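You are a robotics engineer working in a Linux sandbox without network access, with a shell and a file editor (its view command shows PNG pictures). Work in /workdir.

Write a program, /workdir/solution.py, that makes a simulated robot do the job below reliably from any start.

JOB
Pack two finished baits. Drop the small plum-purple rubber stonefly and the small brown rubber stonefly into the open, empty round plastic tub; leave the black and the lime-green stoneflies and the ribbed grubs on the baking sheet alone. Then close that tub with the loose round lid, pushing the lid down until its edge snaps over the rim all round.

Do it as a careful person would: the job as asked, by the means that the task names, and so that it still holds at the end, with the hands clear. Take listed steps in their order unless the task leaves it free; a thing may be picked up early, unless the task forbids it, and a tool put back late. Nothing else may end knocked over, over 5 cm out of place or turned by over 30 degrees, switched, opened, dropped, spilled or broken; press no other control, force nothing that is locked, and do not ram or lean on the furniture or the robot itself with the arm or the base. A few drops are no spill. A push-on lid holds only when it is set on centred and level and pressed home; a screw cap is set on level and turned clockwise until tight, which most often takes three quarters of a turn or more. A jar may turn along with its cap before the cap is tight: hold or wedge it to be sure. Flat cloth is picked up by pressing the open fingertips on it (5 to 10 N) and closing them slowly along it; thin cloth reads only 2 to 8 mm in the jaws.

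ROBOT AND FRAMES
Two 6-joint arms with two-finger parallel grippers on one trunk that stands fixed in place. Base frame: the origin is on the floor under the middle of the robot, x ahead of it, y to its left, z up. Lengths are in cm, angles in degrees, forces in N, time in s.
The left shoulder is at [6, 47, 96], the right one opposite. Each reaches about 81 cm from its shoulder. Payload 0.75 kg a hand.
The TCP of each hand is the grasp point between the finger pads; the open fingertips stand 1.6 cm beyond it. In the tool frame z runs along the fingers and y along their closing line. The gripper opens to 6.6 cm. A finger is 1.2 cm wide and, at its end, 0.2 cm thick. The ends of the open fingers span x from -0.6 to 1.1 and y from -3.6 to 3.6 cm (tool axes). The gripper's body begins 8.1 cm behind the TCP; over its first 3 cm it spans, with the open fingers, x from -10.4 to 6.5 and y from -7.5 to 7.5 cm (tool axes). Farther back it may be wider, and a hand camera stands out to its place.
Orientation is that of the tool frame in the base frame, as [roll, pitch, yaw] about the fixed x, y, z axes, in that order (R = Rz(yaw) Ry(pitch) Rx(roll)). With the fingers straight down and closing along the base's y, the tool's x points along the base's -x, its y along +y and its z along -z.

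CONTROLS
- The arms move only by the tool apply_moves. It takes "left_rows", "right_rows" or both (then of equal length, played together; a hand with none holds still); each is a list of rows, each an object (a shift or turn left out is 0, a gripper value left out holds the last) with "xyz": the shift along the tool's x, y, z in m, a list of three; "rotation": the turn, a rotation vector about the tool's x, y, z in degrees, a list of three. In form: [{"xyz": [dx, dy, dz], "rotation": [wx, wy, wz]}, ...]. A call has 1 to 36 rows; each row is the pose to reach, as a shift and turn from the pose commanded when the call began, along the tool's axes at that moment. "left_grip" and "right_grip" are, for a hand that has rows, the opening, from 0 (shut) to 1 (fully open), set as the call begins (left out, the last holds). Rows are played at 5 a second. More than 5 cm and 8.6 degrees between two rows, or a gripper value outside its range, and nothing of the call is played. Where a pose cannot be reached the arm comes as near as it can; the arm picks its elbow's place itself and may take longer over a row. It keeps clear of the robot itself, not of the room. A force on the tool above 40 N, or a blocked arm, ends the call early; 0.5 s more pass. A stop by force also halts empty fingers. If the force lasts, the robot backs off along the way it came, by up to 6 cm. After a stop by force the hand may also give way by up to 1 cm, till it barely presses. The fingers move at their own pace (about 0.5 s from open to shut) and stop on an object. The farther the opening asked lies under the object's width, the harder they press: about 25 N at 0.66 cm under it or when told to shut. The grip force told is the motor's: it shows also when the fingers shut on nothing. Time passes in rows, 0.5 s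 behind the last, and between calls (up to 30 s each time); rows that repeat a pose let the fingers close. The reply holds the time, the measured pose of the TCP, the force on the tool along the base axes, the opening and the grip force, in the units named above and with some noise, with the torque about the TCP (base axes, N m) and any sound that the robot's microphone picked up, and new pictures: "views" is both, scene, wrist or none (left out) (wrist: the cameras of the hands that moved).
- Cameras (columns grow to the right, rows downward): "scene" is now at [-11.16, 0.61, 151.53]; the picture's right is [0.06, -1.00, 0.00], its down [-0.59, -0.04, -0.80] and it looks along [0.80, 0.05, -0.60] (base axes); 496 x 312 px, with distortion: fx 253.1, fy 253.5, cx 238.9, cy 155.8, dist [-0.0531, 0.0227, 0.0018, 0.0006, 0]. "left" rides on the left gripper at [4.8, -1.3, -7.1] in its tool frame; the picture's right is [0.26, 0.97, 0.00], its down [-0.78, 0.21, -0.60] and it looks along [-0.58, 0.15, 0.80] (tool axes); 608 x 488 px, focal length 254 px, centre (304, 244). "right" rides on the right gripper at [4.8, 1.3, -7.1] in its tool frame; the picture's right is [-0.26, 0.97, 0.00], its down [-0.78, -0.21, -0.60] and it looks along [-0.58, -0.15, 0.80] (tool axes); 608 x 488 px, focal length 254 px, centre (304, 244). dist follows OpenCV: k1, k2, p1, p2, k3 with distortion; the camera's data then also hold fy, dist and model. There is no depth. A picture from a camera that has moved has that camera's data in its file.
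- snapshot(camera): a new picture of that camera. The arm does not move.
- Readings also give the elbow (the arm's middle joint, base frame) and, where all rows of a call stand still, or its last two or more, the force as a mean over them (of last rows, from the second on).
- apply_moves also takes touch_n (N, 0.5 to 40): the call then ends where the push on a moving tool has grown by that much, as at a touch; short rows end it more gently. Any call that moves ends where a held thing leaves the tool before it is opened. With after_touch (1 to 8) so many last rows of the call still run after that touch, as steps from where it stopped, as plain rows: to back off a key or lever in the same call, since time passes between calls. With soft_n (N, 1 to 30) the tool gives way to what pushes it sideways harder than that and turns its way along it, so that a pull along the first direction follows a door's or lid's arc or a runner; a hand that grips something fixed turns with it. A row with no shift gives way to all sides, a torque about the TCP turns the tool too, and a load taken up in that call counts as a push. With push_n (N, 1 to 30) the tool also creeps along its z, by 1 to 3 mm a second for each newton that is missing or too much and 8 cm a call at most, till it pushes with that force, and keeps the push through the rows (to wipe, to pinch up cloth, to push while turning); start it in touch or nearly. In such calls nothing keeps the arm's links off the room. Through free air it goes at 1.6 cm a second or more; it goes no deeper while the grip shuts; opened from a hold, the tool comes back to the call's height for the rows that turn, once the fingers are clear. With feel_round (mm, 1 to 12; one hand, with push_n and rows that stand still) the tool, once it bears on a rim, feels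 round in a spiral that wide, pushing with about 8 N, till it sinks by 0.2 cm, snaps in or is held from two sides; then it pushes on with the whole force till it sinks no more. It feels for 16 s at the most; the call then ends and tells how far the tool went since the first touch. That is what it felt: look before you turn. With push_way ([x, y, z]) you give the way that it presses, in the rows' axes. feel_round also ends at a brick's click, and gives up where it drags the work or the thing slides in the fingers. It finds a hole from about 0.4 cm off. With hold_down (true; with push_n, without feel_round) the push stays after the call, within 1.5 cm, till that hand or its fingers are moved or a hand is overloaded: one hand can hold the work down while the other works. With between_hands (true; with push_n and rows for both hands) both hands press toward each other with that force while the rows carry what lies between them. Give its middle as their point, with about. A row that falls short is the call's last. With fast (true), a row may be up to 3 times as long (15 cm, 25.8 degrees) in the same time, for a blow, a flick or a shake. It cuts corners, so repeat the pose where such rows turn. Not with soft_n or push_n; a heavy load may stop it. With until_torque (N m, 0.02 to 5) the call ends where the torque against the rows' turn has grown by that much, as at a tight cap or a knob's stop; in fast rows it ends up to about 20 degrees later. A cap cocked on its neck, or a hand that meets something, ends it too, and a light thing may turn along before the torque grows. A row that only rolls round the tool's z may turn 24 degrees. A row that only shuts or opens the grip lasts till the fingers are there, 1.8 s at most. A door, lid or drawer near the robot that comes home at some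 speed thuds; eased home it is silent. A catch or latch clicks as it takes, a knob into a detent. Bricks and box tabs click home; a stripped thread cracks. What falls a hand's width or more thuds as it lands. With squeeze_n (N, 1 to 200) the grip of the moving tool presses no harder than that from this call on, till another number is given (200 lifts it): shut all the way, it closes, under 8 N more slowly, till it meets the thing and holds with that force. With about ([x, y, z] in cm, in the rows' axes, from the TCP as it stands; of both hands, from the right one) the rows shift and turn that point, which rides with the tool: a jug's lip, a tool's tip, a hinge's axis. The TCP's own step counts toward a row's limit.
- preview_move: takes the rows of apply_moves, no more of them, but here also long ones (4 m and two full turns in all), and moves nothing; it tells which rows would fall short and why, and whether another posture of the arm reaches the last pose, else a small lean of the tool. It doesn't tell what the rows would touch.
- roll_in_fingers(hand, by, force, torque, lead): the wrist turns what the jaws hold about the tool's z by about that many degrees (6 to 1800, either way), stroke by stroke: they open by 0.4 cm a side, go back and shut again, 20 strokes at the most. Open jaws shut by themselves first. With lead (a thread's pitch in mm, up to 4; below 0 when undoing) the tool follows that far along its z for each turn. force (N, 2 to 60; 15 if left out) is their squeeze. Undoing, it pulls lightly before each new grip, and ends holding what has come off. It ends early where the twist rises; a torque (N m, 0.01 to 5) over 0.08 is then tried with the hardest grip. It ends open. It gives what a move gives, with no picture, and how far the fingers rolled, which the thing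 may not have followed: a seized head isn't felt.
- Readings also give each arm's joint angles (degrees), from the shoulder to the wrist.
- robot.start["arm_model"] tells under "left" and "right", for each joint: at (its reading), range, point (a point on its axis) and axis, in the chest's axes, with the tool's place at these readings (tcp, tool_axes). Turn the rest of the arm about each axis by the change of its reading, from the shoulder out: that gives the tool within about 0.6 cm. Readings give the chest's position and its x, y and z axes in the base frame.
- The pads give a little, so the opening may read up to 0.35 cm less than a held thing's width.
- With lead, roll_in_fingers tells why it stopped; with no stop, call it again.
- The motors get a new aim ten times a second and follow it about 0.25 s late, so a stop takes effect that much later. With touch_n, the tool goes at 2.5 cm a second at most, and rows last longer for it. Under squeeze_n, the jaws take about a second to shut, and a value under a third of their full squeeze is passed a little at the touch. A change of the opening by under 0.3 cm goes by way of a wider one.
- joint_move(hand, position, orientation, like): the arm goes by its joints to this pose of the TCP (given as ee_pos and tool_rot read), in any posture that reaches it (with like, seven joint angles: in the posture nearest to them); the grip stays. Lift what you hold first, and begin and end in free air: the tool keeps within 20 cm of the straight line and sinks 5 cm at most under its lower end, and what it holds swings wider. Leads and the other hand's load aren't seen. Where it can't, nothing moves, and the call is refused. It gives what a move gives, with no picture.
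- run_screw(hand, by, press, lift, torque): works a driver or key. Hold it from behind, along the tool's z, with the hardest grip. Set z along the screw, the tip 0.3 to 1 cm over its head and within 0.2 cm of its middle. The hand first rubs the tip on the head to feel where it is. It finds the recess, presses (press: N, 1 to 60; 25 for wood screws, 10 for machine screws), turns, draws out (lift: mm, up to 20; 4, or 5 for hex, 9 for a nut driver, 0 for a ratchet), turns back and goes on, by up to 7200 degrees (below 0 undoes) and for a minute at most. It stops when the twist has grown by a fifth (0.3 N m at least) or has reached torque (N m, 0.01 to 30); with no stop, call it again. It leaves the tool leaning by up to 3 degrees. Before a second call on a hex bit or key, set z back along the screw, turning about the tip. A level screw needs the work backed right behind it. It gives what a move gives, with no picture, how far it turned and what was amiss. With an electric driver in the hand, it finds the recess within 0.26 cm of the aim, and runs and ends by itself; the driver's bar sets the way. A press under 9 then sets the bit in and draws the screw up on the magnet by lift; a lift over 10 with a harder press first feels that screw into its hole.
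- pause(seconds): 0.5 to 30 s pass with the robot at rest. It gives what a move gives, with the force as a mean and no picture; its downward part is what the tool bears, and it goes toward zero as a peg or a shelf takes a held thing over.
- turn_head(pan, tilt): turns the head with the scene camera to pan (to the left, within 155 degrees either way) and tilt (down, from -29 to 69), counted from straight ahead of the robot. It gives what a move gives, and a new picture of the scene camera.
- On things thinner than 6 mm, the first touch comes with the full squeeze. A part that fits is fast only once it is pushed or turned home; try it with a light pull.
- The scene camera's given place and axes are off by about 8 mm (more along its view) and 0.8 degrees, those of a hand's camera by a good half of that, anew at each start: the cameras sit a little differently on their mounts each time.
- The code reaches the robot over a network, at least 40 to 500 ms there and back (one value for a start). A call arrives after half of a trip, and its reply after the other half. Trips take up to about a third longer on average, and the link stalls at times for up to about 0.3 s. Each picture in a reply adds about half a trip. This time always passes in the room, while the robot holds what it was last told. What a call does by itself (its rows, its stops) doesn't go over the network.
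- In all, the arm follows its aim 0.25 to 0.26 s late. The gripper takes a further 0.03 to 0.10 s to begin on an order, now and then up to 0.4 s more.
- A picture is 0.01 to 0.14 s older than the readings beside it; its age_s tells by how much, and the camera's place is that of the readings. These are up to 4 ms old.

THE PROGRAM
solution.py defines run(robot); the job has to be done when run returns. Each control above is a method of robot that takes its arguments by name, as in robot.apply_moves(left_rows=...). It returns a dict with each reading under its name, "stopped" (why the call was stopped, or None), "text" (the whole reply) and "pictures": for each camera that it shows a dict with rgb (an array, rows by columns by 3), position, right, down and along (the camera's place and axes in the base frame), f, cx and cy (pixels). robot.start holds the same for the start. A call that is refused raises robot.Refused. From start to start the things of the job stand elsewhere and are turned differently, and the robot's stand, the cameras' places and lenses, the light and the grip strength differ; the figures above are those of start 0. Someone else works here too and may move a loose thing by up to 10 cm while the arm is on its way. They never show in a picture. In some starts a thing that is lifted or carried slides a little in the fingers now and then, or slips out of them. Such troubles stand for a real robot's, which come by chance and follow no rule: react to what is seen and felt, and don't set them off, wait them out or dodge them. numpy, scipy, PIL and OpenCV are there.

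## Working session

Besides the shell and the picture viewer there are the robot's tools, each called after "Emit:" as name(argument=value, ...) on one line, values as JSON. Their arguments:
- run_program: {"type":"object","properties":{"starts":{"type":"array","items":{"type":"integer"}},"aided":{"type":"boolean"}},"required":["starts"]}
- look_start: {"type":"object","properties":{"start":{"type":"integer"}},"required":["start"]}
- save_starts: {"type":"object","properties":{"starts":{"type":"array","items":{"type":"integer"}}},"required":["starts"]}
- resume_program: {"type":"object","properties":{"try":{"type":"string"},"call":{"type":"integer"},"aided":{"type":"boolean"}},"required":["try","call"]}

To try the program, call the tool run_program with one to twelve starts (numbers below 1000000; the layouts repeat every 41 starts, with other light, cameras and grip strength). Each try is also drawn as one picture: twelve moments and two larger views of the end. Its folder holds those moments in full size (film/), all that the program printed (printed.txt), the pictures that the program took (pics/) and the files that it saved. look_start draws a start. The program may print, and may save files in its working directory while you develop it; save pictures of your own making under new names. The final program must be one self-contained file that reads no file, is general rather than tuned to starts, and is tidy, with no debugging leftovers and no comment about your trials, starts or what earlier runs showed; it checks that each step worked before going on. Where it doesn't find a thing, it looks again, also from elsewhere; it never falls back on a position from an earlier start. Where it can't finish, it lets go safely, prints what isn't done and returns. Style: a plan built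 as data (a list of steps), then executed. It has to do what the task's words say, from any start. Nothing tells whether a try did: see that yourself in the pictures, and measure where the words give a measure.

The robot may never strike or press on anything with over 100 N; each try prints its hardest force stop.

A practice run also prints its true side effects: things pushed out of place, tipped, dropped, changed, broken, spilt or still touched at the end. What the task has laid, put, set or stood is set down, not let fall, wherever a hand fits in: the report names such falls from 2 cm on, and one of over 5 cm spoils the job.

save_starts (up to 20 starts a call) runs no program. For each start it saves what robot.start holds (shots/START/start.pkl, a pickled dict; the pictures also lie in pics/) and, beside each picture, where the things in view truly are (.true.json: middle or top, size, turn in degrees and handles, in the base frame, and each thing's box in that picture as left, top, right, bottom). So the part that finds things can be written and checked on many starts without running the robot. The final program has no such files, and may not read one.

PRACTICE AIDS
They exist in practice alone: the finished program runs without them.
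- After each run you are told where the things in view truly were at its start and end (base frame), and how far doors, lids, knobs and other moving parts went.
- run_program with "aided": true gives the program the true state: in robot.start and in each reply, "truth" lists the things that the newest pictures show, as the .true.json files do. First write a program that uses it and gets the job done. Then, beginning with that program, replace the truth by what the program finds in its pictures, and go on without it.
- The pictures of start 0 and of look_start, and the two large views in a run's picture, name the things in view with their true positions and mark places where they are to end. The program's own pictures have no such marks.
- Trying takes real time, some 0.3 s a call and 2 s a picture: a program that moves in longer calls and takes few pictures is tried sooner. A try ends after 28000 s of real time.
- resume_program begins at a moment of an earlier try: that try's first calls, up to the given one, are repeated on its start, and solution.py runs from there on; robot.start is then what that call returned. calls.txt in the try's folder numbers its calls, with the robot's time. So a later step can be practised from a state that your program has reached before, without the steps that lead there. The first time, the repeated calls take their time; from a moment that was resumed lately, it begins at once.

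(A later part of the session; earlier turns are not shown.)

```bash
cd /workdir; cat src/a_head.py src/d_job.py
```

```text
"""Pack the plum and the brown stonefly into the open tub and snap its lid on.

The lid is wider than the jaws, so it is slid over the bench's front edge, pinched
there, hooked over the tub's far rim, let down and pressed until it snaps.
Lengths are in cm, angles in degrees, and places in the robot's base frame.
"""
from collections import Counter, namedtuple
from itertools import product

import cv2
import numpy as np
from scipy.ndimage import gaussian_filter, gaussian_filter1d, map_coordinates
from scipy.spatial.transform import Rotation

UP = np.array([0.0, 0.0, 1.0])
BENCH = 94.0  # height datum of the bench top; each hand is levelled against it by sight

# Round things, as convex parts, each given by the (radius, height) of its circles.
LID = (((5.7, 0.0), (5.7, 0.2)), ((5.6, 0.2), (5.49, 1.2)))
TUB = (((4.24, 0.36), (4.99, 4.86)), ((5.1, 4.86), (5.1, 5.9)))
LID_RADIUS, LID_HEIGHT, SKIRT_RADIUS, SEAT_HEIGHT = 5.7, 1.2, 5.4, 5.1
TUB_RADIUS, TUB_HEIGHT, TUB_FLOOR_RADIUS = 5.1, 5.9, 4.0

# The hand, in its tool frame.
JAW = 6.6
TIP = np.array([0.4, 0.0, 1.6])  # middle between the fingers' ends
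TIP_X = (0.94, -0.09)  # corners of a finger's end
FLARE = (0.195, 0.5, -0.18)  # growth per cm behind the end: camera side, outward, far side

# The arms: six joints each, with the elbow above and a ball wrist.
SHOULDER = {"left": np.array([6.0, 47.0, 96.0]), "right": np.array([6.0, -47.0, 96.0])}
JOINT_SIGNS = {"left": np.array([-1, 1, 1, -1, 1, -1]), "right": np.ones(6)}
JOINT_LOW = np.array([-170, -100, 17, -170, -100, -170])
JOINT_HIGH = np.array([170, 67, 160, 170, 123, 170])
UPPER_ARM, FOREARM, ELBOW_OFFSET = 30.59, 30.0, 11.23
HAND = np.array([0.0, 0.0, 20.0])  # from the wrist to the TCP
# Degrees by which a joint trails its command, rising and falling: unloaded, and per cm of lever.
TRAIL = np.array([[-0.11, -0.53, -0.05, -0.18, -0.27, -0.13], [0.14, 0.05, 0.82, 0.14, 0.23, 0.2]])
TRAIL_BY_LEVER = np.array([[0, 0.017, 0, 0.08, 0.065, 0], [0, 0.052, 0, 0.08, 0.065, 0]])
STIFFNESS, LIGHT_TOUCH = 16.0, 11.0  # N per cm; N, as read with the joints' friction
EASY_REACH = 57.0  # of the wrist, with the elbow well bent
STRAIGHT_ELBOW, BENT_ELBOW = 28, 55  # at the first, friction alone reads as the force limit
PARK = np.array([24.0, 0.0, 20.0])  # from the shoulder
TRAVEL_HEIGHT = BENCH + 18

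WORK_MIDDLE, WORK_RADIUS = np.array([45.0, 0.0, BENCH]), 45.0  # what the arms reach
SEARCH_RADIUS, SEARCH_LOOKS = 40.0, 12  # round the tub
LOOK_DISTANCE = 11.0
LEANS, GRASP_LEANS = range(0, 51, 5), range(-15, 51, 5)  # of the fingers, away from the camera
FLY_WIDTH, FLY_OPENING, RELEASE_OPENING = 0.8, 3.0, 1.6
FLY_SQUEEZES = (7.5, 15)  # under the first the jaws shut slowly, and don't flick the fly away
IN_LINE, TURNING_OPENING = 25, 0.95  # a fly that lies more askew is turned before it is squeezed
HELD = (0.15, 1.6)  # the openings at which a fly or the lid is in the jaws
SLIDE_OPENING, PRESS_OPENING = 2.6, 0.4
# The leans at which the fingertips have a grip on the lid's top, with the roll that each needs.
SLIDING = {0: 0, 5: 0, 10: 0, 15: 0, 20: 0, 25: 0, 30: 90, 35: 90, 45: 90, 50: 90}
NEAR_EDGE = 11.0
BRINK, BRINK_SLACK = 1.5, 0.8  # how far the lid's middle stays on the bench when it hangs over
BITE = 1.9  # of the fingertips over the lid's edge: it can droop, but not swing out
PINCH_PITCH, HOOK_TILT = 5, 21
# The lid's far skirt by the tub's rim: gap beyond it, height over it, cm a row.
HOOKING = ((1.1, 3.5, 2.5), (1.1, 1.2, 1.0), (1.1, -0.6, 0.7), (-0.2, -0.65, 0.3))
# The lower fingertip by the tub's rim: gap before it, height over it, the hand's pitch.
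LOWERING = ((-0.6, 1.3, 29), (0.4, 0.9, 35), (1.4, 0.8, 41), (2.4, 0.7, 46), (4.2, 0.6, 50))
LOOSE_OPENING = 3.6
LEVEL = 3.5  # the most that a seated lid seems to tilt
STRAY = 3.0  # the farthest that the tub may be left from its place
PRESS_FORCES = (13, 15, 17)
PLAIN, CLEAR = 0.48, 0.65  # shares of an outline that must be seen to go by it, and to be sure
LIT = 0.85  # how bright the bench's top is at least, seen from the head, as a share of the usual
ATTEMPTS = 6  # in a row, at each step


class Trouble(Exception):
    """A step did not work; the plan says where to take the job up again."""


class Refusal(Trouble):
    """The robot refused a call and did not move."""


# ---------------------------------------------------------------- geometry

def unit(v):
    return np.asarray(v, float) / np.linalg.norm(v, axis=-1, keepdims=True)


def flat(v):
    return np.array([v[0], v[1], 0.0])


def flat_distance(a, b):
    return np.linalg.norm((a - b)[..., :2], axis=-1)


def at_height(p, z):
    return np.array([p[0], p[1], z])


def heading(yaw):
    return np.array([np.cos(np.radians(yaw)), np.sin(np.radians(yaw)), 0.0])


def bearing(v):
    return np.degrees(np.arctan2(v[1], v[0]))


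def wrap(angle, period=360.0):
    return (angle + period / 2) % period - period / 2


def turn(vector):
    return Rotation.from_rotvec(vector, degrees=True).as_matrix()


def turn_vector(matrix):
    return Rotation.from_matrix(matrix).as_rotvec(degrees=True)


def tilt_to(axis):
    """The least rotation that takes the upright to `axis`."""
    about = np.cross(UP, axis)
    sine = np.linalg.norm(about)
    return turn(about * np.degrees(np.arctan2(sine, axis[2])) / max(sine, 1e-9))


def about_y(angle):
    c, s = np.cos(np.radians(angle)), np.sin(np.radians(angle))
    return np.array([[c, 0, s], [0, 1, 0], [-s, 0, c]])


def about_z(angle):
    c, s = np.cos(np.radians(angle)), np.sin(np.radians(angle))
    return np.array([[c, -s, 0], [s, c, 0], [0, 0, 1]])


def pointing(yaw, lean, roll=0.0):
    """Tool axes with the fingers leaning from straight down toward `yaw`."""
    return about_z(yaw) @ about_y(180 - lean) @ about_z(roll)


def circles(shape, count):
    a = np.linspace(0, 2 * np.pi, count, endpoint=False)
    return np.concatenate([np.c_[r * np.cos(a), r * np.sin(a), np.full(count, z)]
                           for r, z in shape])


def grid(*axes):
    return np.stack(np.meshgrid(*axes, indexing="ij"), -1).reshape(-1, len(axes))


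def span(half, step):
    return np.arange(-half, half + step / 2, step)


# ---------------------------------------------------------------- postures

def shortfall(value, wanted):
    """A cost that is nothing at `wanted` and grows steeply toward zero."""
    return 10 * max(0.0, 1 - value / wanted) ** 2


def stretch(arm, poses):
    """A cost for a nearly straight elbow, which grows each time that the arm is stopped."""
    elbow = min(inverse(arm.side, pose, 1)[2] for pose in poses)
    return shortfall(elbow - STRAIGHT_ELBOW, BENT_ELBOW + 5 * arm.stops - STRAIGHT_ELBOW)


def cheapest(options, what):
    """The option of least cost among tuples (cost, ...), without its cost."""
    best = min(options, key=lambda option: option[0], default=None)
    if best is None:
        raise Trouble(f"no posture to {what}")
    return best[1:]


def downward_postures(arm, place, yaws, leans=LEANS):
    """(cost, pose) for each yaw at which the hand reaches `place` and can look at it."""
    for yaw, lean in product(yaws, leans):
        pose = Pose(place, pointing(yaw, lean))
        way = [backed(pose, LOOK_DISTANCE), shifted(pose, 3.5 * UP), pose]
        room = joint_room(arm.side, way, 1)
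        if room > 3:
            yield shortfall(room, 20) + stretch(arm, way) + (lean / 25) ** 2, pose


def outward_yaws(arm, place, half=30):
    return bearing(place - SHOULDER[arm.side]) + span(half, 15)


def looking_options(arms, place):
    """Postures to look down at `place`, at best with the hand turned as the arm points."""
    for arm, veer in product(arms, (0, 30, -30)):
        for cost, pose in downward_postures(arm, place, outward_yaws(arm, place, 0) + veer):
            yield cost + abs(veer) / 30, arm, pose


def hover_options(arms, place):
    """Postures to look at `place`; one that seems just out of reach is seen from short of it."""
    return list(looking_options(arms, place)) or [
        option for arm in arms
        for option in looking_options([arm], place - 4 * unit(flat(place - SHOULDER[arm.side])))]


def tub_options(arms, tub):
    """Postures to look into the tub, in which the hand also reaches its far half."""
    for arm in arms:
        yield from looking_options([arm], tub + 4 * UP + unit(flat(tub - SHOULDER[arm.side])))


def grasp_options(arms, fly, tub):
    """Postures to grasp the fly across its body, for an arm that also reaches the tub."""
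    place, (fingers, body) = fly.place, hand_points(FLY_OPENING)
    for arm in arms:
        onward = min((cost for cost, _, _ in tub_options([arm], tub + UP)), default=50)
        for skew, half_turn in product(span(50, 10), (0, 180)):
            yaw = fly.yaw + skew + half_turn
            aside = wrap(yaw - bearing(place - SHOULDER[arm.side]))
            if abs(aside) > 150:
                continue
            for cost, pose in downward_postures(arm, place, [yaw], GRASP_LEANS):
                room = min(tub_room(placed(np.vstack([fingers, body]), pose), tub),
                           placed(body, pose)[:, 2].min() - place[2] - 1.0)
                yield (cost + onward + (skew / 22) ** 2 + (skew / 32) ** 4 + (aside / 100) ** 2
                       + shortfall(room, 2.0), arm, pose)


def release_options(arm, axes, tub, lying):
    """(cost, pose over the rim, pose inside) for letting a fly go low down, clear of the wall."""
    fingers, body = hand_points(RELEASE_OPENING)
    for offset in grid(span(2.0, 0.5), span(2.0, 0.5), [0.0]):
        entry, aside = Pose(tub + offset + (TUB_HEIGHT + 1.5) * UP, axes), np.hypot(*offset[:2])
        if aside > 2.1 or joint_room(arm.side, [entry], arm.bend) < 1:
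            continue
        gap = min((flat_distance(place, offset) for place in lying), default=3.0)
        cost = (aside / 4) ** 2 + 0.3 * shortfall(gap, 3.0) + stretch(arm, [entry])
        for height in np.arange(1.2, 4.8, 0.4):
            pose = Pose(tub + offset + height * UP, axes)
            room = min(tub_room(placed(fingers, pose), tub, inside=True),
                       tub_room(placed(body, pose), tub) - 0.5)
            yield cost + (height / 2) ** 2 + shortfall(room, 0.9), entry, pose


def slide_options(arm, start, shift, tub, leans):
    """Postures to slide the lid; one of the earlier `leans` may have slipped, and costs more."""
    points = np.vstack(hand_points(SLIDE_OPENING))
    for yaw, (lean, roll) in product(outward_yaws(arm, start), SLIDING.items()):
        pose = touching(start, pointing(yaw, lean, roll), SLIDE_OPENING)
        way = [backed(pose, 7.0), shifted(pose, 2.5 * UP), pose]
        way += between(pose, shifted(pose, shift))
        room = joint_room(arm.side, way, 1)
        if room > 3:
            gap = min(tub_room(placed(points, at), tub) for at in way)
            yield (shortfall(room, 20) + stretch(arm, way) + (lean / 25) ** 2
                   + shortfall(gap, 2.0) + leans.count(lean), lean, pose)


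def edge_options(arms, lid, edge):
    """Postures that show the lid and the bench's edge near it, but not the bench's front."""
    place = lid - ((lid - edge.point) @ edge.inward) * edge.inward
    outline = circles(((LID_RADIUS + 1.0, LID_HEIGHT / 2),), 24)
    line = place + span(20, 1.0)[:, None] * np.cross(UP, edge.inward)
    sights = ((lid + outline, 1.0), (place + BRINK * edge.inward + outline, 1.0),
              (line[flat_distance(line, place) > LID_RADIUS], 0.6))
    for arm, aside, lean, offset in product(arms, (-90, 90), LEANS, (5.0, 6.5, 8.0)):
        axes = pointing(bearing(edge.inward), lean, aside)
        camera = place + edge.inward + offset * axes[:, 0] + 20 * UP
        pose = Pose(camera + axes @ (TIP - arm.eye.position), axes)
        room = joint_room(arm.side, [pose], 1)
        if room > 3:
            hidden = sum(shortfall(arm.in_sight(pose, points), share) for points, share in sights)
            yield shortfall(room, 30) + (lean / 25) ** 2 + hidden, arm, pose


def edgewise(side, yaw, pitch):
    """Tool axes with the jaws one over the other and the camera on the upper side."""
    return pointing(yaw, 90 - pitch, 90 if side == "right" else -90)


def pinch_pose(side, lid, yaw):
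    """Where the hand pinches the `lid`, which then still leans on its far edge."""
    axes, rotation = edgewise(side, yaw, PINCH_PITCH), tilt_to(lid.axis)
    height = LID_HEIGHT / 2 + 2 * LID_RADIUS * np.sin(np.radians(PINCH_PITCH))
    return Pose(lid.foot + rotation @ ((BITE - LID_RADIUS) * heading(yaw) + height * UP),
                rotation @ axes)


def pinched_lid(side, droop=0.0):
    """The lid between the jaws of an edgewise hand, in tool axes from their tip."""
    upper = UP @ edgewise(side, 0, 0)
    rotation = turn(droop * np.cross(upper, UP))
    return Round(rotation @ (LID_RADIUS * UP - LID_HEIGHT / 2 * upper) - BITE * UP,
                 rotation @ upper, 0.0)


def carried(lid, pose):
    return Round(placed(lid.foot, pose), pose.axes @ lid.axis, lid.support)


def in_hand(lid, pose):
    return Round((lid.foot - pose.tip) @ pose.axes, lid.axis @ pose.axes, lid.support)


def droop_of(held):
    """The angle by which a lid that is given in tool axes hangs down from the fingers."""
    return np.degrees(np.arcsin(held.axis[2]))


def hook_pose(side, tub, yaw, held, stage):
    """Where the hand holds the lid's far skirt by the tub's rim, at a `stage` of its way."""
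    gap, height, _ = stage
    axes = edgewise(side, yaw, max(HOOK_TILT - droop_of(held), PINCH_PITCH))
    skirt = held.foot + SKIRT_RADIUS * unit(UP - held.axis[2] * held.axis)
    tip = (TUB_RADIUS + gap) * heading(yaw) + (TUB_HEIGHT + height) * UP - axes @ skirt
    return Pose(tub.foot + tilt_to(tub.axis) @ tip, tilt_to(tub.axis) @ axes)


def lowering_poses(side, tub, yaw, rim=TUB_HEIGHT):
    """The way on which the lower finger, ever steeper, lets the lid's edge slip off it."""
    level = [touching((rim + height) * UP - (TUB_RADIUS + gap) * heading(yaw),
                      edgewise(side, yaw, pitch), LOOSE_OPENING) for gap, height, pitch in LOWERING]
    rotation = tilt_to(tub.axis)
    return [Pose(tub.foot + rotation @ tip, rotation @ axes) for tip, axes in level]


def sighting_pose(side, tub, yaw):
    """Where the hand, turned as for hooking, sees the lid on the `tub` from the side."""
    return Pose(tub + 9 * UP - 11.5 * heading(yaw), edgewise(side, yaw, HOOK_TILT))


def overlooking(pose):
    """The pose from which the hand sees the lid or the tub ahead of it."""
    return shifted(backed(pose, 4.0), 7.0 * UP)


def hook_options(side, bend, tub, yaw):
    """(cost, yaw, first pose) for the headings near `yaw` along which the lid can be hooked on."""
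    for way in yaw + span(70, 10):
        level, drooping = (hook_pose(side, standing(tub), way, pinched_lid(side, droop), HOOKING[2])
                           for droop in (0, 25))
        leaving = lowering_poses(side, standing(tub), way)
        room = joint_room(side, [overlooking(level), drooping, level, *leaving,
< truncated lines 343-505 >
...     close = np.linalg.norm(miss) < -0.4 * axes[2, 2]
            arm.ease_off()
            if close and abs(skew) < IN_LINE or not tries_left:
                return
            if close:
                arm.grip(TURNING_OPENING)
                arm.grip(FLY_OPENING)
                fly = fly._replace(yaw=fly.yaw - 0.9 * skew)
            fly = fly._replace(place=fly.place + miss[2] * UP)  # the bench's height, as felt
            arm.lift_off(2.0)

    def pick_fly(self, kind):
        if kind in self.packed:
            return
        fly = self.find_fly(kind)
        arm, grasp = self.choose(grasp_options(self.arms, fly, self.tub), "grasp the fly")
        above = backed(grasp, LOOK_DISTANCE)
        self.bring(arm, above)
        self.straddle_fly(self.see_fly_again(fly, -2.5), grasp.axes)
        self.shut_on(f"the {kind} stonefly", FLY_SQUEEZES)
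        self.way_back = [above, shifted(arm.pose, 0.5 * UP)], [above]
        arm.lift_off(2.0)
        arm.go(above)
        self.check_hold(f"the {kind} stonefly")

    def shut_on(self, what, squeezes=(200,)):
        """Shuts the jaws, and opens them again unless they stop at the width of `what`."""
        arm, opening = self.hand, self.hand.opening
        try:
            for squeeze in squeezes:
                if arm.opening > FLY_WIDTH:
                    arm.grip(0.0, squeeze)
            self.check_hold(what)
        except Trouble:
            arm.grip(min(opening, JAW))
            raise

    def check_hold(self, what):
        if not HELD[0] < self.hand.opening < HELD[1]:
            raise Trouble(f"{what} is not in the fingers")

    def see_tub(self, view):
        tub = find_round(view, TUB, self.tub, 12.0, 1.0, 4.0)
        if tub is None:
            raise Trouble("the tub is no longer where it was")
        self.tub = tub.foot
        return tub

    def stand_over_tub(self, arms):
        """Stands one of the `arms` over the tub, and returns its picture from there."""
        for _ in range(3):
            aim = self.tub
            arm, pose = self.choose(tub_options(arms, aim), "reach the tub")
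            self.bring(arm, backed(pose, LOOK_DISTANCE - 1))
            view = arm.look()
            if np.linalg.norm(self.see_tub(view).foot - aim) < 3.0:
                return view
        raise Trouble("the tub does not stay in its place")

    def look_into_tub(self, arms=None):
        self.packed.update(find_flies_in_tub(self.stand_over_tub(arms or self.arms), self.tub))

    def drop_fly(self, kind):
        """Takes the fly down into the tub, lets it go and sees that it lies there."""
        if kind in self.packed:
            return
        arm = self.hand
        self.stand_over_tub([arm])
        above = arm.pose
        entry, release = cheapest(release_options(arm, above.axes, self.tub, self.packed.values()),
                                  "reach into the tub")
        arm.settle(entry, 0.3)
        arm.go(release, 1.0)
        self.check_hold(f"the {kind} stonefly")
        arm.grip(RELEASE_OPENING)
        self.way_back = None
        arm.go(entry, 1.0)
        arm.go(above)
        self.flies = [fly for fly in self.flies if fly.kind != kind]
        self.look_into_tub([arm])
        if kind not in self.packed:
            raise Trouble(f"the {kind} stonefly is not to be seen in the tub")

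    def see_lid(self, radius=12.0, tilt_doubt=4.0):
        """Finds the lid near where it was; if too little of it shows, from farther off."""
        for retreat in (0.0, 4.0):
            if retreat:
                self.hand.go(backed(self.hand.pose, retreat))
            view = self.hand.look()
            lid = find_round(view, LID, self.lid, radius, 1.0, tilt_doubt)
            if lid and lid.support > PLAIN:
                self.lid = lid.foot
                return view, lid
        raise Trouble("the lid is no longer where it was")

    def depth_of(self, place):
        return (place - self.edge.point) @ self.edge.inward

    def brink_places(self):
        """(cost, place) for the places at the bench's edge to which the lid can be slid."""
        inward = self.edge.inward
        for aside in span(16, 4):
            place = self.lid + (BRINK - self.depth_of(self.lid)) * inward + aside * np.cross(
                UP, inward)
            gap = (flat_distance(np.linspace(self.lid, place, 12)[1:], self.tub).min()
                   - LID_RADIUS - TUB_FLOOR_RADIUS)
            yield (aside / 12) ** 2 + 3 * shortfall(gap, 4.0), place

    def slide_lid(self, shift, beyond):
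        """Slides the lid under the fingertips, set down `beyond` cm past its middle."""
        arm, start = self.hand, self.lid + beyond * self.edge.inward + LID_HEIGHT * UP
        lean, pose = cheapest(slide_options(arm, start, shift, self.tub, self.leans),
                              "slide the lid")
        self.leans.append(lean)
        arm.travel(backed(pose, 7.0))
        arm.grip(SLIDE_OPENING)
        arm.settle(shifted(pose, 1.5 * UP), 0.4)
        arm.press(6, 2.4)
        arm.press(6, 0.6, shifted(arm.pose, shift))
        arm.lift_off(2.0)
        self.lid = self.lid + shift

    def slide_lid_near_edge(self):
        """Slides the lid toward a part of the edge from which a hand can take it to the tub."""
        if self.depth_of(self.lid) > NEAR_EDGE:
            self.stand_over_lid()
            _, _, place, _ = cheapest(carry_options(
                self.arms, list(self.brink_places()), self.tub, self.edge.inward), "take the lid")
            self.slide_lid(place + 5.0 * self.edge.inward - self.lid, -2.0)

    def slide_lid_over_edge(self):
        """Sees lid and edge in one close picture, then slides the lid till it hangs over."""
        for _ in range(2):
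            arm, pose = self.choose(edge_options(self.arms, self.lid, self.edge), "see the edge")
            self.bring(arm, pose)
            view, lid = self.see_lid()
            view.level_by(lid)
            edge = find_front_edge(view, self.lid, bearing(self.edge.inward) + span(8, 1.0), 25)
            if edge is None or (self.lid - edge.point) @ edge.inward > NEAR_EDGE + 1:
                raise Trouble("the lid does not lie near the bench's edge")
            self.edge = edge
        for _ in range(4):
            if self.depth_of(self.lid) < BRINK + BRINK_SLACK:
                return
            self.slide_lid((BRINK - self.depth_of(self.lid)) * edge.inward, 2.0)
            self.bring(arm, pose)
            self.see_lid()
        raise Trouble("the lid does not follow the fingers")

    def pinch_lid(self):
        """Brings the open jaws round the lid's edge by sight, shuts them and lifts it."""
        aim = self.lid
        arm, bend, _, yaw = self.choose(carry_options(
            self.arms, [(0, aim)], self.tub, self.edge.inward), "pinch the lid")
        self.bring(arm, overlooking(pinch_pose(arm.side, standing(aim), yaw)), bend)
        _, lid = self.see_lid()
        if flat_distance(lid.foot, aim) > 5.0:
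            raise Trouble("the lid has been moved")
        arm.settle(backed(pinch_pose(arm.side, lid, yaw), 3.0), 0.4)
        for _ in range(6):
            lid = fit_round(arm.look(), LID, lid, doubt(0.4, 0.4, 3.0))
            if lid.support < PLAIN:
                raise Trouble("the lid is no longer where it was")
            pinch = pinch_pose(arm.side, lid, yaw)
            error = (pinch.tip - arm.pose.tip) @ pinch.axes
            if abs(error[2]) < 0.15 and np.hypot(*error[:2]) < 0.4:
                break
            arm.follow([pinch], 0.5, touch_n=25)
        else:
            raise Trouble("the fingers don't come to rest at the lid's edge")
        self.shut_on("the lid")
        self.held, self.hooked, self.stray = pinched_lid(arm.side), None, np.zeros(3)
        inward = self.edge.inward * max(
            run for run in range(7) if not run or flat_distance(
                lid.foot + run * self.edge.inward, self.tub) > LID_RADIUS + TUB_RADIUS + 1)
        way = lowering_poses(arm.side, lid._replace(foot=lid.foot + inward), yaw, 0.0)
        self.way_back = [overlooking(way[0]), shifted(way[0], 2.3 * UP)], way
        low = shifted(arm.pose, 1.8 * UP)
        arm.follow([low, shifted(low, inward), shifted(low, inward + 9 * UP)])
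        self.see_held_lid()

    def see_held_lid(self):
        """Sees how the lid lies in the fingers; returns the picture with the lid masked."""
        arm = self.hand
        self.check_hold("the lid")
        view, pose = arm.look(), arm.pose
        fingers, view.hidden = view.hidden, np.zeros_like(view.hidden)
        lid = fit_held_lid(view, carried(self.held, pose), pose)
        margin = 0.1 if self.held.support else 0.0  # in favour of how it was last seen
        for droop in (0, 10, 20, 30):
            if lid.support < CLEAR:
                other = fit_held_lid(view, carried(pinched_lid(arm.side, droop), pose), pose)
                if other.support > lid.support + margin:
                    lid, margin = other, 0.0
        if lid.support > PLAIN:
            self.held = in_hand(lid, pose)
        lid = carried(self.held, pose)
        view.hidden = fingers
        view.hide(lid.foot + circles(sum(LID, ()), 30) @ tilt_to(lid.axis).T)
        return view

    def steer_lid(self, tub, yaw):
        """Takes the lid through the stages of hooking; tells whether the tub stayed in sight."""
        arm = self.hand
        for stage in HOOKING:
            arm.settle(hook_pose(arm.side, tub, yaw, self.held, stage), 0.25, stage[-1])
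            tub = fit_round(self.see_held_lid(), TUB, tub, doubt(0.5, 0.5, 3.0))
            if tub.support < 0.25:
                arm.go(shifted(arm.pose, 3 * UP), 1.0)
                return False
            self.hooked = Hooking(arm, arm.bend, yaw, tub)
        return True

    def hook_lid(self):
        """Dips the lid's far skirt behind the tub's rim and draws it back against it."""
        arm = self.hand
        for _ in range(4):
            aim = self.tub
            yaw, arrival = cheapest(hook_options(
                arm.side, arm.bend, aim, bearing(arm.pose.axes[:, 2])), "take the lid to the tub")
            arm.go(arrival)
            tub = self.see_tub(self.see_held_lid())
            if not self.held.support:
                raise Trouble("the lid does not lie well in the fingers")
            if np.linalg.norm(tub.foot - aim) < 3.0 and self.steer_lid(tub, yaw):
                return
        raise Trouble("the tub does not stay in its place")

    def let_lid_down(self):
        """The lower finger lowers the lid's near edge onto the rim and slips out."""
        arm, _, yaw, tub = self.hooked
        way = lowering_poses(arm.side, tub, yaw)
        self.way_back = None
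        arm.grip(LOOSE_OPENING)
        for pose in way:
            arm.go(pose, 0.4)
        arm.go(overlooking(way[-1]))

    def sight_lid(self):
        """Sees from the side how the lid lies on the tub."""
        if not self.hooked:
            raise Trouble("the lid has not been put on the tub")
        arm, bend, yaw, tub = self.hooked
        pose, seat = sighting_pose(arm.side, tub.foot, yaw), tub.foot + SEAT_HEIGHT * tub.axis
        self.bring(arm, shifted(pose, 6 * UP), bend)
        arm.go(pose)
        view = arm.look()
        arm.go(shifted(pose, 6 * UP))
        lid = max((fit_round(view, LID, tub._replace(foot=seat + self.stray - drag * heading(yaw)),
                             doubt(1.0, 0.4, 4.0)) for drag in (-1, 1, 3)),
                  key=lambda fit: fit.support)
        if lid.support < PLAIN:
            raise Trouble("the lid does not lie on the tub")
        self.lid = lid.foot
        self.slope, self.stray = flat(lid.axis - tub.axis), flat(lid.foot - seat)

    def nudge_lid(self, way):
        """Pushes the lid on the tub a little along `way`, after a close look at that edge."""
        for _ in range(2):
            arm, pose = cheapest(nudge_options(self.arms, self.lid, way), "nudge the lid")
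            self.bring(arm, backed(Pose(self.lid + UP, pose.axes), LOOK_DISTANCE))
            _, lid = self.see_lid(5.0, 6.0)
        arm.grip(PRESS_OPENING)
        for height in (6.0, 3.0):
            arm.settle(shifted(nudge_pose(lid.foot, way, pose.axes, -1.0), height * UP), 0.4)
            lid = fit_round(arm.look(), LID, lid, doubt(0.6, 0.6, 3.0))
        if lid.support < 0.15:
            raise Trouble("the lid's edge is not to be seen")
        start, touch, end = (nudge_pose(lid.foot, way, pose.axes, advance)
                             for advance in (-1.0, 0.0, 1.3))
        arm.settle(shifted(start, 2.5 * UP), 0.3)
        arm.settle(start, 0.3, 1.0)
        arm.follow([touch, end], 0.3)
        arm.follow([start, overlooking(pose)], 1.0)

    def level_lid(self):
        """Pushes a cocked lid at its low side, till its skirt drops over the rim all round."""
        for _ in range(3):
            if np.degrees(np.linalg.norm(self.slope)) > LEVEL and not self.snapped:
                self.nudge_lid(-unit(self.slope))
                self.sight_lid()

    @property
    def snapped(self):
        return "snap" in self.link.heard

    def stand_over_lid(self):
        for _ in range(3):
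            aim = self.lid
            self.hover_over(aim)
            self.see_lid()
            if np.linalg.norm(self.lid - aim) < 3.0:
                return self.hand
        raise Trouble("the lid does not stay in its place")

    def return_tub(self):
        """Slides the tub back by its lid if it has strayed from its place."""
        if np.linalg.norm(self.stray) > STRAY:
            self.stand_over_lid()
            self.slide_lid(-self.stray, 0.0)
            self.stray = np.zeros(3)

    def press_lid(self):
        """Presses the lid's middle and lets go, each time harder, till the snap is heard."""
        for force in PRESS_FORCES:
            arm = self.stand_over_lid()
            above = arm.pose
            arm.grip(PRESS_OPENING)
            arm.settle(touching(self.lid + (LID_HEIGHT + 1.3) * UP, above.axes), 0.3)
            arm.press(force, 3.0)
            arm.lift_off(2.0)
            arm.go(above)
            if self.snapped:
                return
        raise Trouble("the lid did not snap")

    def let_go(self):
        """Puts back what the working hand still holds, and draws the hand clear."""
        arm, way_back, self.way_back = self.hand, self.way_back, None
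        if way_back and arm.opening > HELD[0]:
            (above, low), leaving = way_back
            self.hooked = None
            arm.lift_off(2.0)
            arm.rise()
            arm.travel(raised(arm.side, above), arm.bend)
            arm.go(above)
            arm.go(low, 1.0)
            arm.grip(LOOSE_OPENING)
            for pose in leaving:
                arm.go(pose, 0.6)
        sunk = BENCH + 9 - arm.pose.tip[2]
        if sunk > 0:
            arm.withdraw(max(4.0, -sunk * arm.pose.axes[2, 2]))
            arm.rise()
```

```bash
cd /workdir; sed -n 185,355p src/d_job.py; cat src/e_plan.py
```

```text
                           for droop in (0, 25))
        leaving = lowering_poses(side, standing(tub), way)
        room = joint_room(side, [overlooking(level), drooping, level, *leaving,
                                 overlooking(leaving[-1]), sighting_pose(side, tub, way)], bend)
        if room > 5:
            yield shortfall(room, 30) + abs(way - yaw) / 100, way, overlooking(level)


def carry_options(arms, lids, tub, inward):
    """Ways to pinch the lid at one of the places `lids` and take it to the tub."""
    points = np.vstack(hand_points(JAW))
    for arm, bend, skew in product(arms, (1, -1), span(30, 10)):
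        yaw = bearing(inward) + skew
        hooks = sorted(hook_options(arm.side, bend, tub, yaw), key=lambda option: option[0])
        for (hook_cost, _, arrival), (lid_cost, lid) in product(hooks[:1], lids):
            pinch = pinch_pose(arm.side, standing(lid), yaw)
            poses = [backed(pinch, 5), pinch, overlooking(pinch)]
            room = joint_room(arm.side, poses + between(poses[2], arrival, 8, 15), bend)
            if room > 5:
                gap = min(tub_room(placed(points, pose), tub) for pose in poses)
                yield (hook_cost + lid_cost + shortfall(room, 30) + shortfall(gap, 3.0)
                       + (skew / 35) ** 2 + shortfall(backed(pinch, 27).tip[0] + 12, 10),
                       arm, bend, lid, yaw)


def nudge_pose(lid, way, axes, advance):
    """Where the fingers stand when, rising, they have pushed the `lid` by `advance` along `way`."""
    backs, depth = np.arange(0, 4, 0.1), (1.0 - 0.45 * max(advance, 0)) * UP
    fingers = np.vstack([finger_points(side, PRESS_OPENING, backs) for side in (-1, 1)])
    fingers = (fingers - TIP) @ axes.T - depth
    reach = LID_RADIUS + (fingers[fingers[:, 2] < 0.5] @ way).max()
    return Pose(lid + (advance - reach) * way - depth, axes)


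def nudge_options(arms, lid, way):
    """Postures to push the lid along `way`, at best with fingers that lean that way."""
    place = lid - (LID_RADIUS + 2.5) * way
    for arm in arms:
        for cost, pose in downward_postures(arm, place, outward_yaws(arm, place, 60)):
            poses = [backed(Pose(lid + UP, pose.axes), LOOK_DISTANCE), overlooking(pose),
                     shifted(pose, 5 * way), shifted(pose, -2 * UP)]
            if joint_room(arm.side, poses, 1) > 3:
                yield cost - 3 * pose.axes[:, 2] @ way + abs(pose.axes[:, 1] @ way), arm, pose


def search_place(unseen, tub, random):
    """A place amid many `unseen` ones near the tub; chance makes each search look anew."""
    worth = (flat_distance(unseen[:, None], unseen) < 8) @ np.exp(-flat_distance(unseen, tub) / 20)
    return unseen[(worth * random.uniform(0.8, 1.0, len(unseen))).argmax()]


def nearest(flies, place):
    return min(flies, key=lambda fly: flat_distance(fly.place, place), default=None)


# ---------------------------------------------------------------- the job

Hooking = namedtuple("Hooking", "arm bend yaw tub")


class Job:
    def __init__(self, robot):
        self.link = Link(robot)
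        self.arms = [Arm(self.link, side) for side in SHOULDER]
        self.hand = self.arms[0]  # the arm at work
        self.tub = self.lid = self.edge = None  # as last seen
        self.flies, self.packed = [], {}  # as last seen, on the bench and in the tub
        self.failures = Counter()  # of each step, since it last worked
        self.bench, self.random = None, np.random.default_rng(0)  # places to search
        self.way_back = None  # to put back what is held: poses before and after the jaws open
        self.leans = []  # of the fingers, at each slide so far
        self.held = None  # the lid, as it lies in the fingers
        self.hooked = None  # how the lid was put on, and the tub as that hand saw it
        self.slope = self.stray = np.zeros(3)  # the lid's tilt on the tub; how far that has slid

    def choose(self, options, what):
        """The cheapest option; after repeated failures chance varies it, for a fresh view."""
        spread = 3.0 * (max([1, *self.failures.values()]) - 1)
        varied = ((cost + spread * self.random.uniform(), *rest) for cost, *rest in options)
        return cheapest(varied, what)

    def bring(self, arm, pose, bend=1):
        """Takes `arm` to `pose`, once the other one is out of the way; empty jaws open."""
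        for other in self.arms:
            if other is not arm:
                other.park()
        self.hand = arm
        arm.travel(pose, bend)
        if arm.opening < JAW - 0.2 and not self.way_back:
            arm.grip(JAW)

    def hover_over(self, place):
        arm, pose = self.choose(hover_options(self.arms, place), "look there")
        self.bring(arm, backed(pose, LOOK_DISTANCE))
        return arm

    def survey(self):
        """Finds the tub, the lid, the bench's front edge and likely flies with the head."""
        for arm in self.arms:
            arm.park()
        for pan in (0, 25, -25):
            view = View(self.link.call("turn_head", pan=pan, tilt=45)["pictures"]["scene"])
            tub, lid = (find_round(view, shape, WORK_MIDDLE, WORK_RADIUS, 0.02, 0.3)
                        for shape in (TUB, LID))
            if not (tub and lid and lid.support > PLAIN
                    and flat_distance(tub.foot, lid.foot) > LID_RADIUS + 3):
                continue
            edge = find_front_edge(view, lid.foot, span(70, 1.0), 40)
            if edge:
                self.tub, self.lid, self.edge = tub.foot, lid.foot, edge
                self.flies = [fly for fly in find_flies(view, tub.foot, SEARCH_RADIUS, 0.45, LIT)
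                              if self.depth_of(fly.place) > -1]
                places, top, wood, seen = top_view(view, tub.foot, SEARCH_RADIUS, 0.5)
                wood *= seen & (np.exp(top[..., 0]) > LIT * view.wood_value)
                self.bench = places[(closed(wood, 8) > 0.5) & (self.depth_of(places) > 0)
                                    & (flat_distance(places, self.tub) > TUB_RADIUS)]
                return
        raise Trouble("the tub, the lid or the bench's edge is not to be seen")

    def find_fly(self, kind):
        """Looks closely at the likely places, then all over the bench round the tub."""
        likely = sorted(self.flies, key=lambda fly: flat_distance(fly.place, self.tub) / 50
                        - fly.score + 0.3 * (fly.kind != kind))[:3]
        unseen = self.bench
        for _ in range(SEARCH_LOOKS):
            if not likely and not len(unseen):
                break
            place = likely.pop(0).place if likely else search_place(unseen, self.tub, self.random)
            unseen = unseen[flat_distance(unseen, place) > 4]
            if not hover_options(self.arms, place):
                continue
            view = self.hover_over(place).look()
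            seen = find_flies(view, at_height(place, BENCH), 14)
            self.flies = seen + [fly for fly in self.flies if flat_distance(fly.place, place) > 4]
            fly = nearest([fly for fly in seen if fly.kind == kind], place)
            if fly:
                return fly
            view.hide(self.tub + circles(TUB[1] + TUB[0], 20))
            in_sight = view.sees(view.project(unseen[:, None] + circles(((1.5, 0),), 4))).all(1)
            unseen = unseen[~in_sight | (flat_distance(unseen, place) > 12)]
        raise Trouble(f"the {kind} stonefly is not to be seen")

    def see_fly_again(self, fly, retreat):
        """The fly in a new picture; the hand's shadow may blur it, and then the hand moves."""
        for distance in (0.0, retreat):
            if distance:
                self.hand.go(backed(self.hand.pose, distance))
            flies = find_flies(self.hand.look(), fly.place, 3.0, least=0.5, lit=0.0)
            seen = nearest([other for other in flies if other.kind == fly.kind], fly.place)
            if seen and abs(wrap(seen.yaw - fly.yaw, 180)) <= 30:
                return seen
        raise Trouble(f"the {fly.kind} stonefly is no longer where it was")

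    def straddle_fly(self, fly, axes):
        """Sets the fingertips on the bench on both sides of the fly, and turns it into line."""
        arm, across = self.hand, unit(flat(axes[:, 1]))
        inland = np.clip(1.2 * fly.inland @ across, -0.7, 0.7) * across
        arm.grip(FLY_OPENING)
        for tries_left in (3, 2, 1, 0):
            arm.settle(shifted(touching(fly.place + inland, axes), 3.0 * UP), 0.4)
            fly = self.see_fly_again(fly, 2.5)
            grasp = touching(fly.place + inland, axes)
            arm.settle(shifted(grasp, 1.2 * UP), 0.3)
            arm.press(6, 2.4)
            miss, skew = arm.pose.tip - grasp.tip, wrap(fly.yaw - bearing(across) - 90, 180)
            close = np.linalg.norm(miss) < -0.4 * axes[2, 2]
            arm.ease_off()
            if close and abs(skew) < IN_LINE or not tries_left:
                return
            if close:
                arm.grip(TURNING_OPENING)
# ---------------------------------------------------------------- the plan

Step = namedtuple("Step", "name action arguments again")  # again: the step to go back to

PLAN = [
    Step("find the things", Job.survey, (), "find the things"),
    Step("look into the tub", Job.look_into_tub, (), "find the things"),
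    Step("pick up the plum stonefly", Job.pick_fly, ("plum",), "find the things"),
    Step("drop the plum stonefly", Job.drop_fly, ("plum",), "find the things"),
    Step("pick up the brown stonefly", Job.pick_fly, ("brown",), "find the things"),
    Step("drop the brown stonefly", Job.drop_fly, ("brown",), "find the things"),
    Step("slide the lid near the edge", Job.slide_lid_near_edge, (), "find the things"),
    Step("slide the lid over the edge", Job.slide_lid_over_edge, (), "find the things"),
    Step("pinch the lid", Job.pinch_lid, (), "find the things"),
    Step("hook the lid on the tub", Job.hook_lid, (), "look at the lid"),
    Step("let the lid down", Job.let_lid_down, (), "look at the lid"),
    Step("look at the lid", Job.sight_lid, (), "find the things"),
    Step("level the lid", Job.level_lid, (), "keep the tub in its place"),
    Step("keep the tub in its place", Job.return_tub, (), "press the lid home"),
    Step("press the lid home", Job.press_lid, (), "look at the lid"),
]


def worked(name, action, *arguments):
    """Does the action; a picture that defeats the reckoning counts as a trouble like any other."""
    try:
        action(*arguments)
    except (Trouble, ValueError, IndexError, cv2.error) as trouble:
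        print(f"{name}: {trouble}")
        return False
    return True


def run(robot):
    job, names = Job(robot), [step.name for step in PLAN]
    index = 0
    while index < len(PLAN) and job.failures[names[index]] < ATTEMPTS:
        step = PLAN[index]
        if worked(step.name, step.action, job, *step.arguments):
            job.failures[step.name] = 0
            index += 1
            continue
        worked("let go", job.let_go)
        job.failures[step.name] += 1
        if job.failures[step.name] < ATTEMPTS:
            index = names.index(step.again)
    for arm in job.arms:
        worked("clear the hand", arm.park)
    print("not done: " + ", ".join(names[index:]) if index < len(PLAN) else "done")
```

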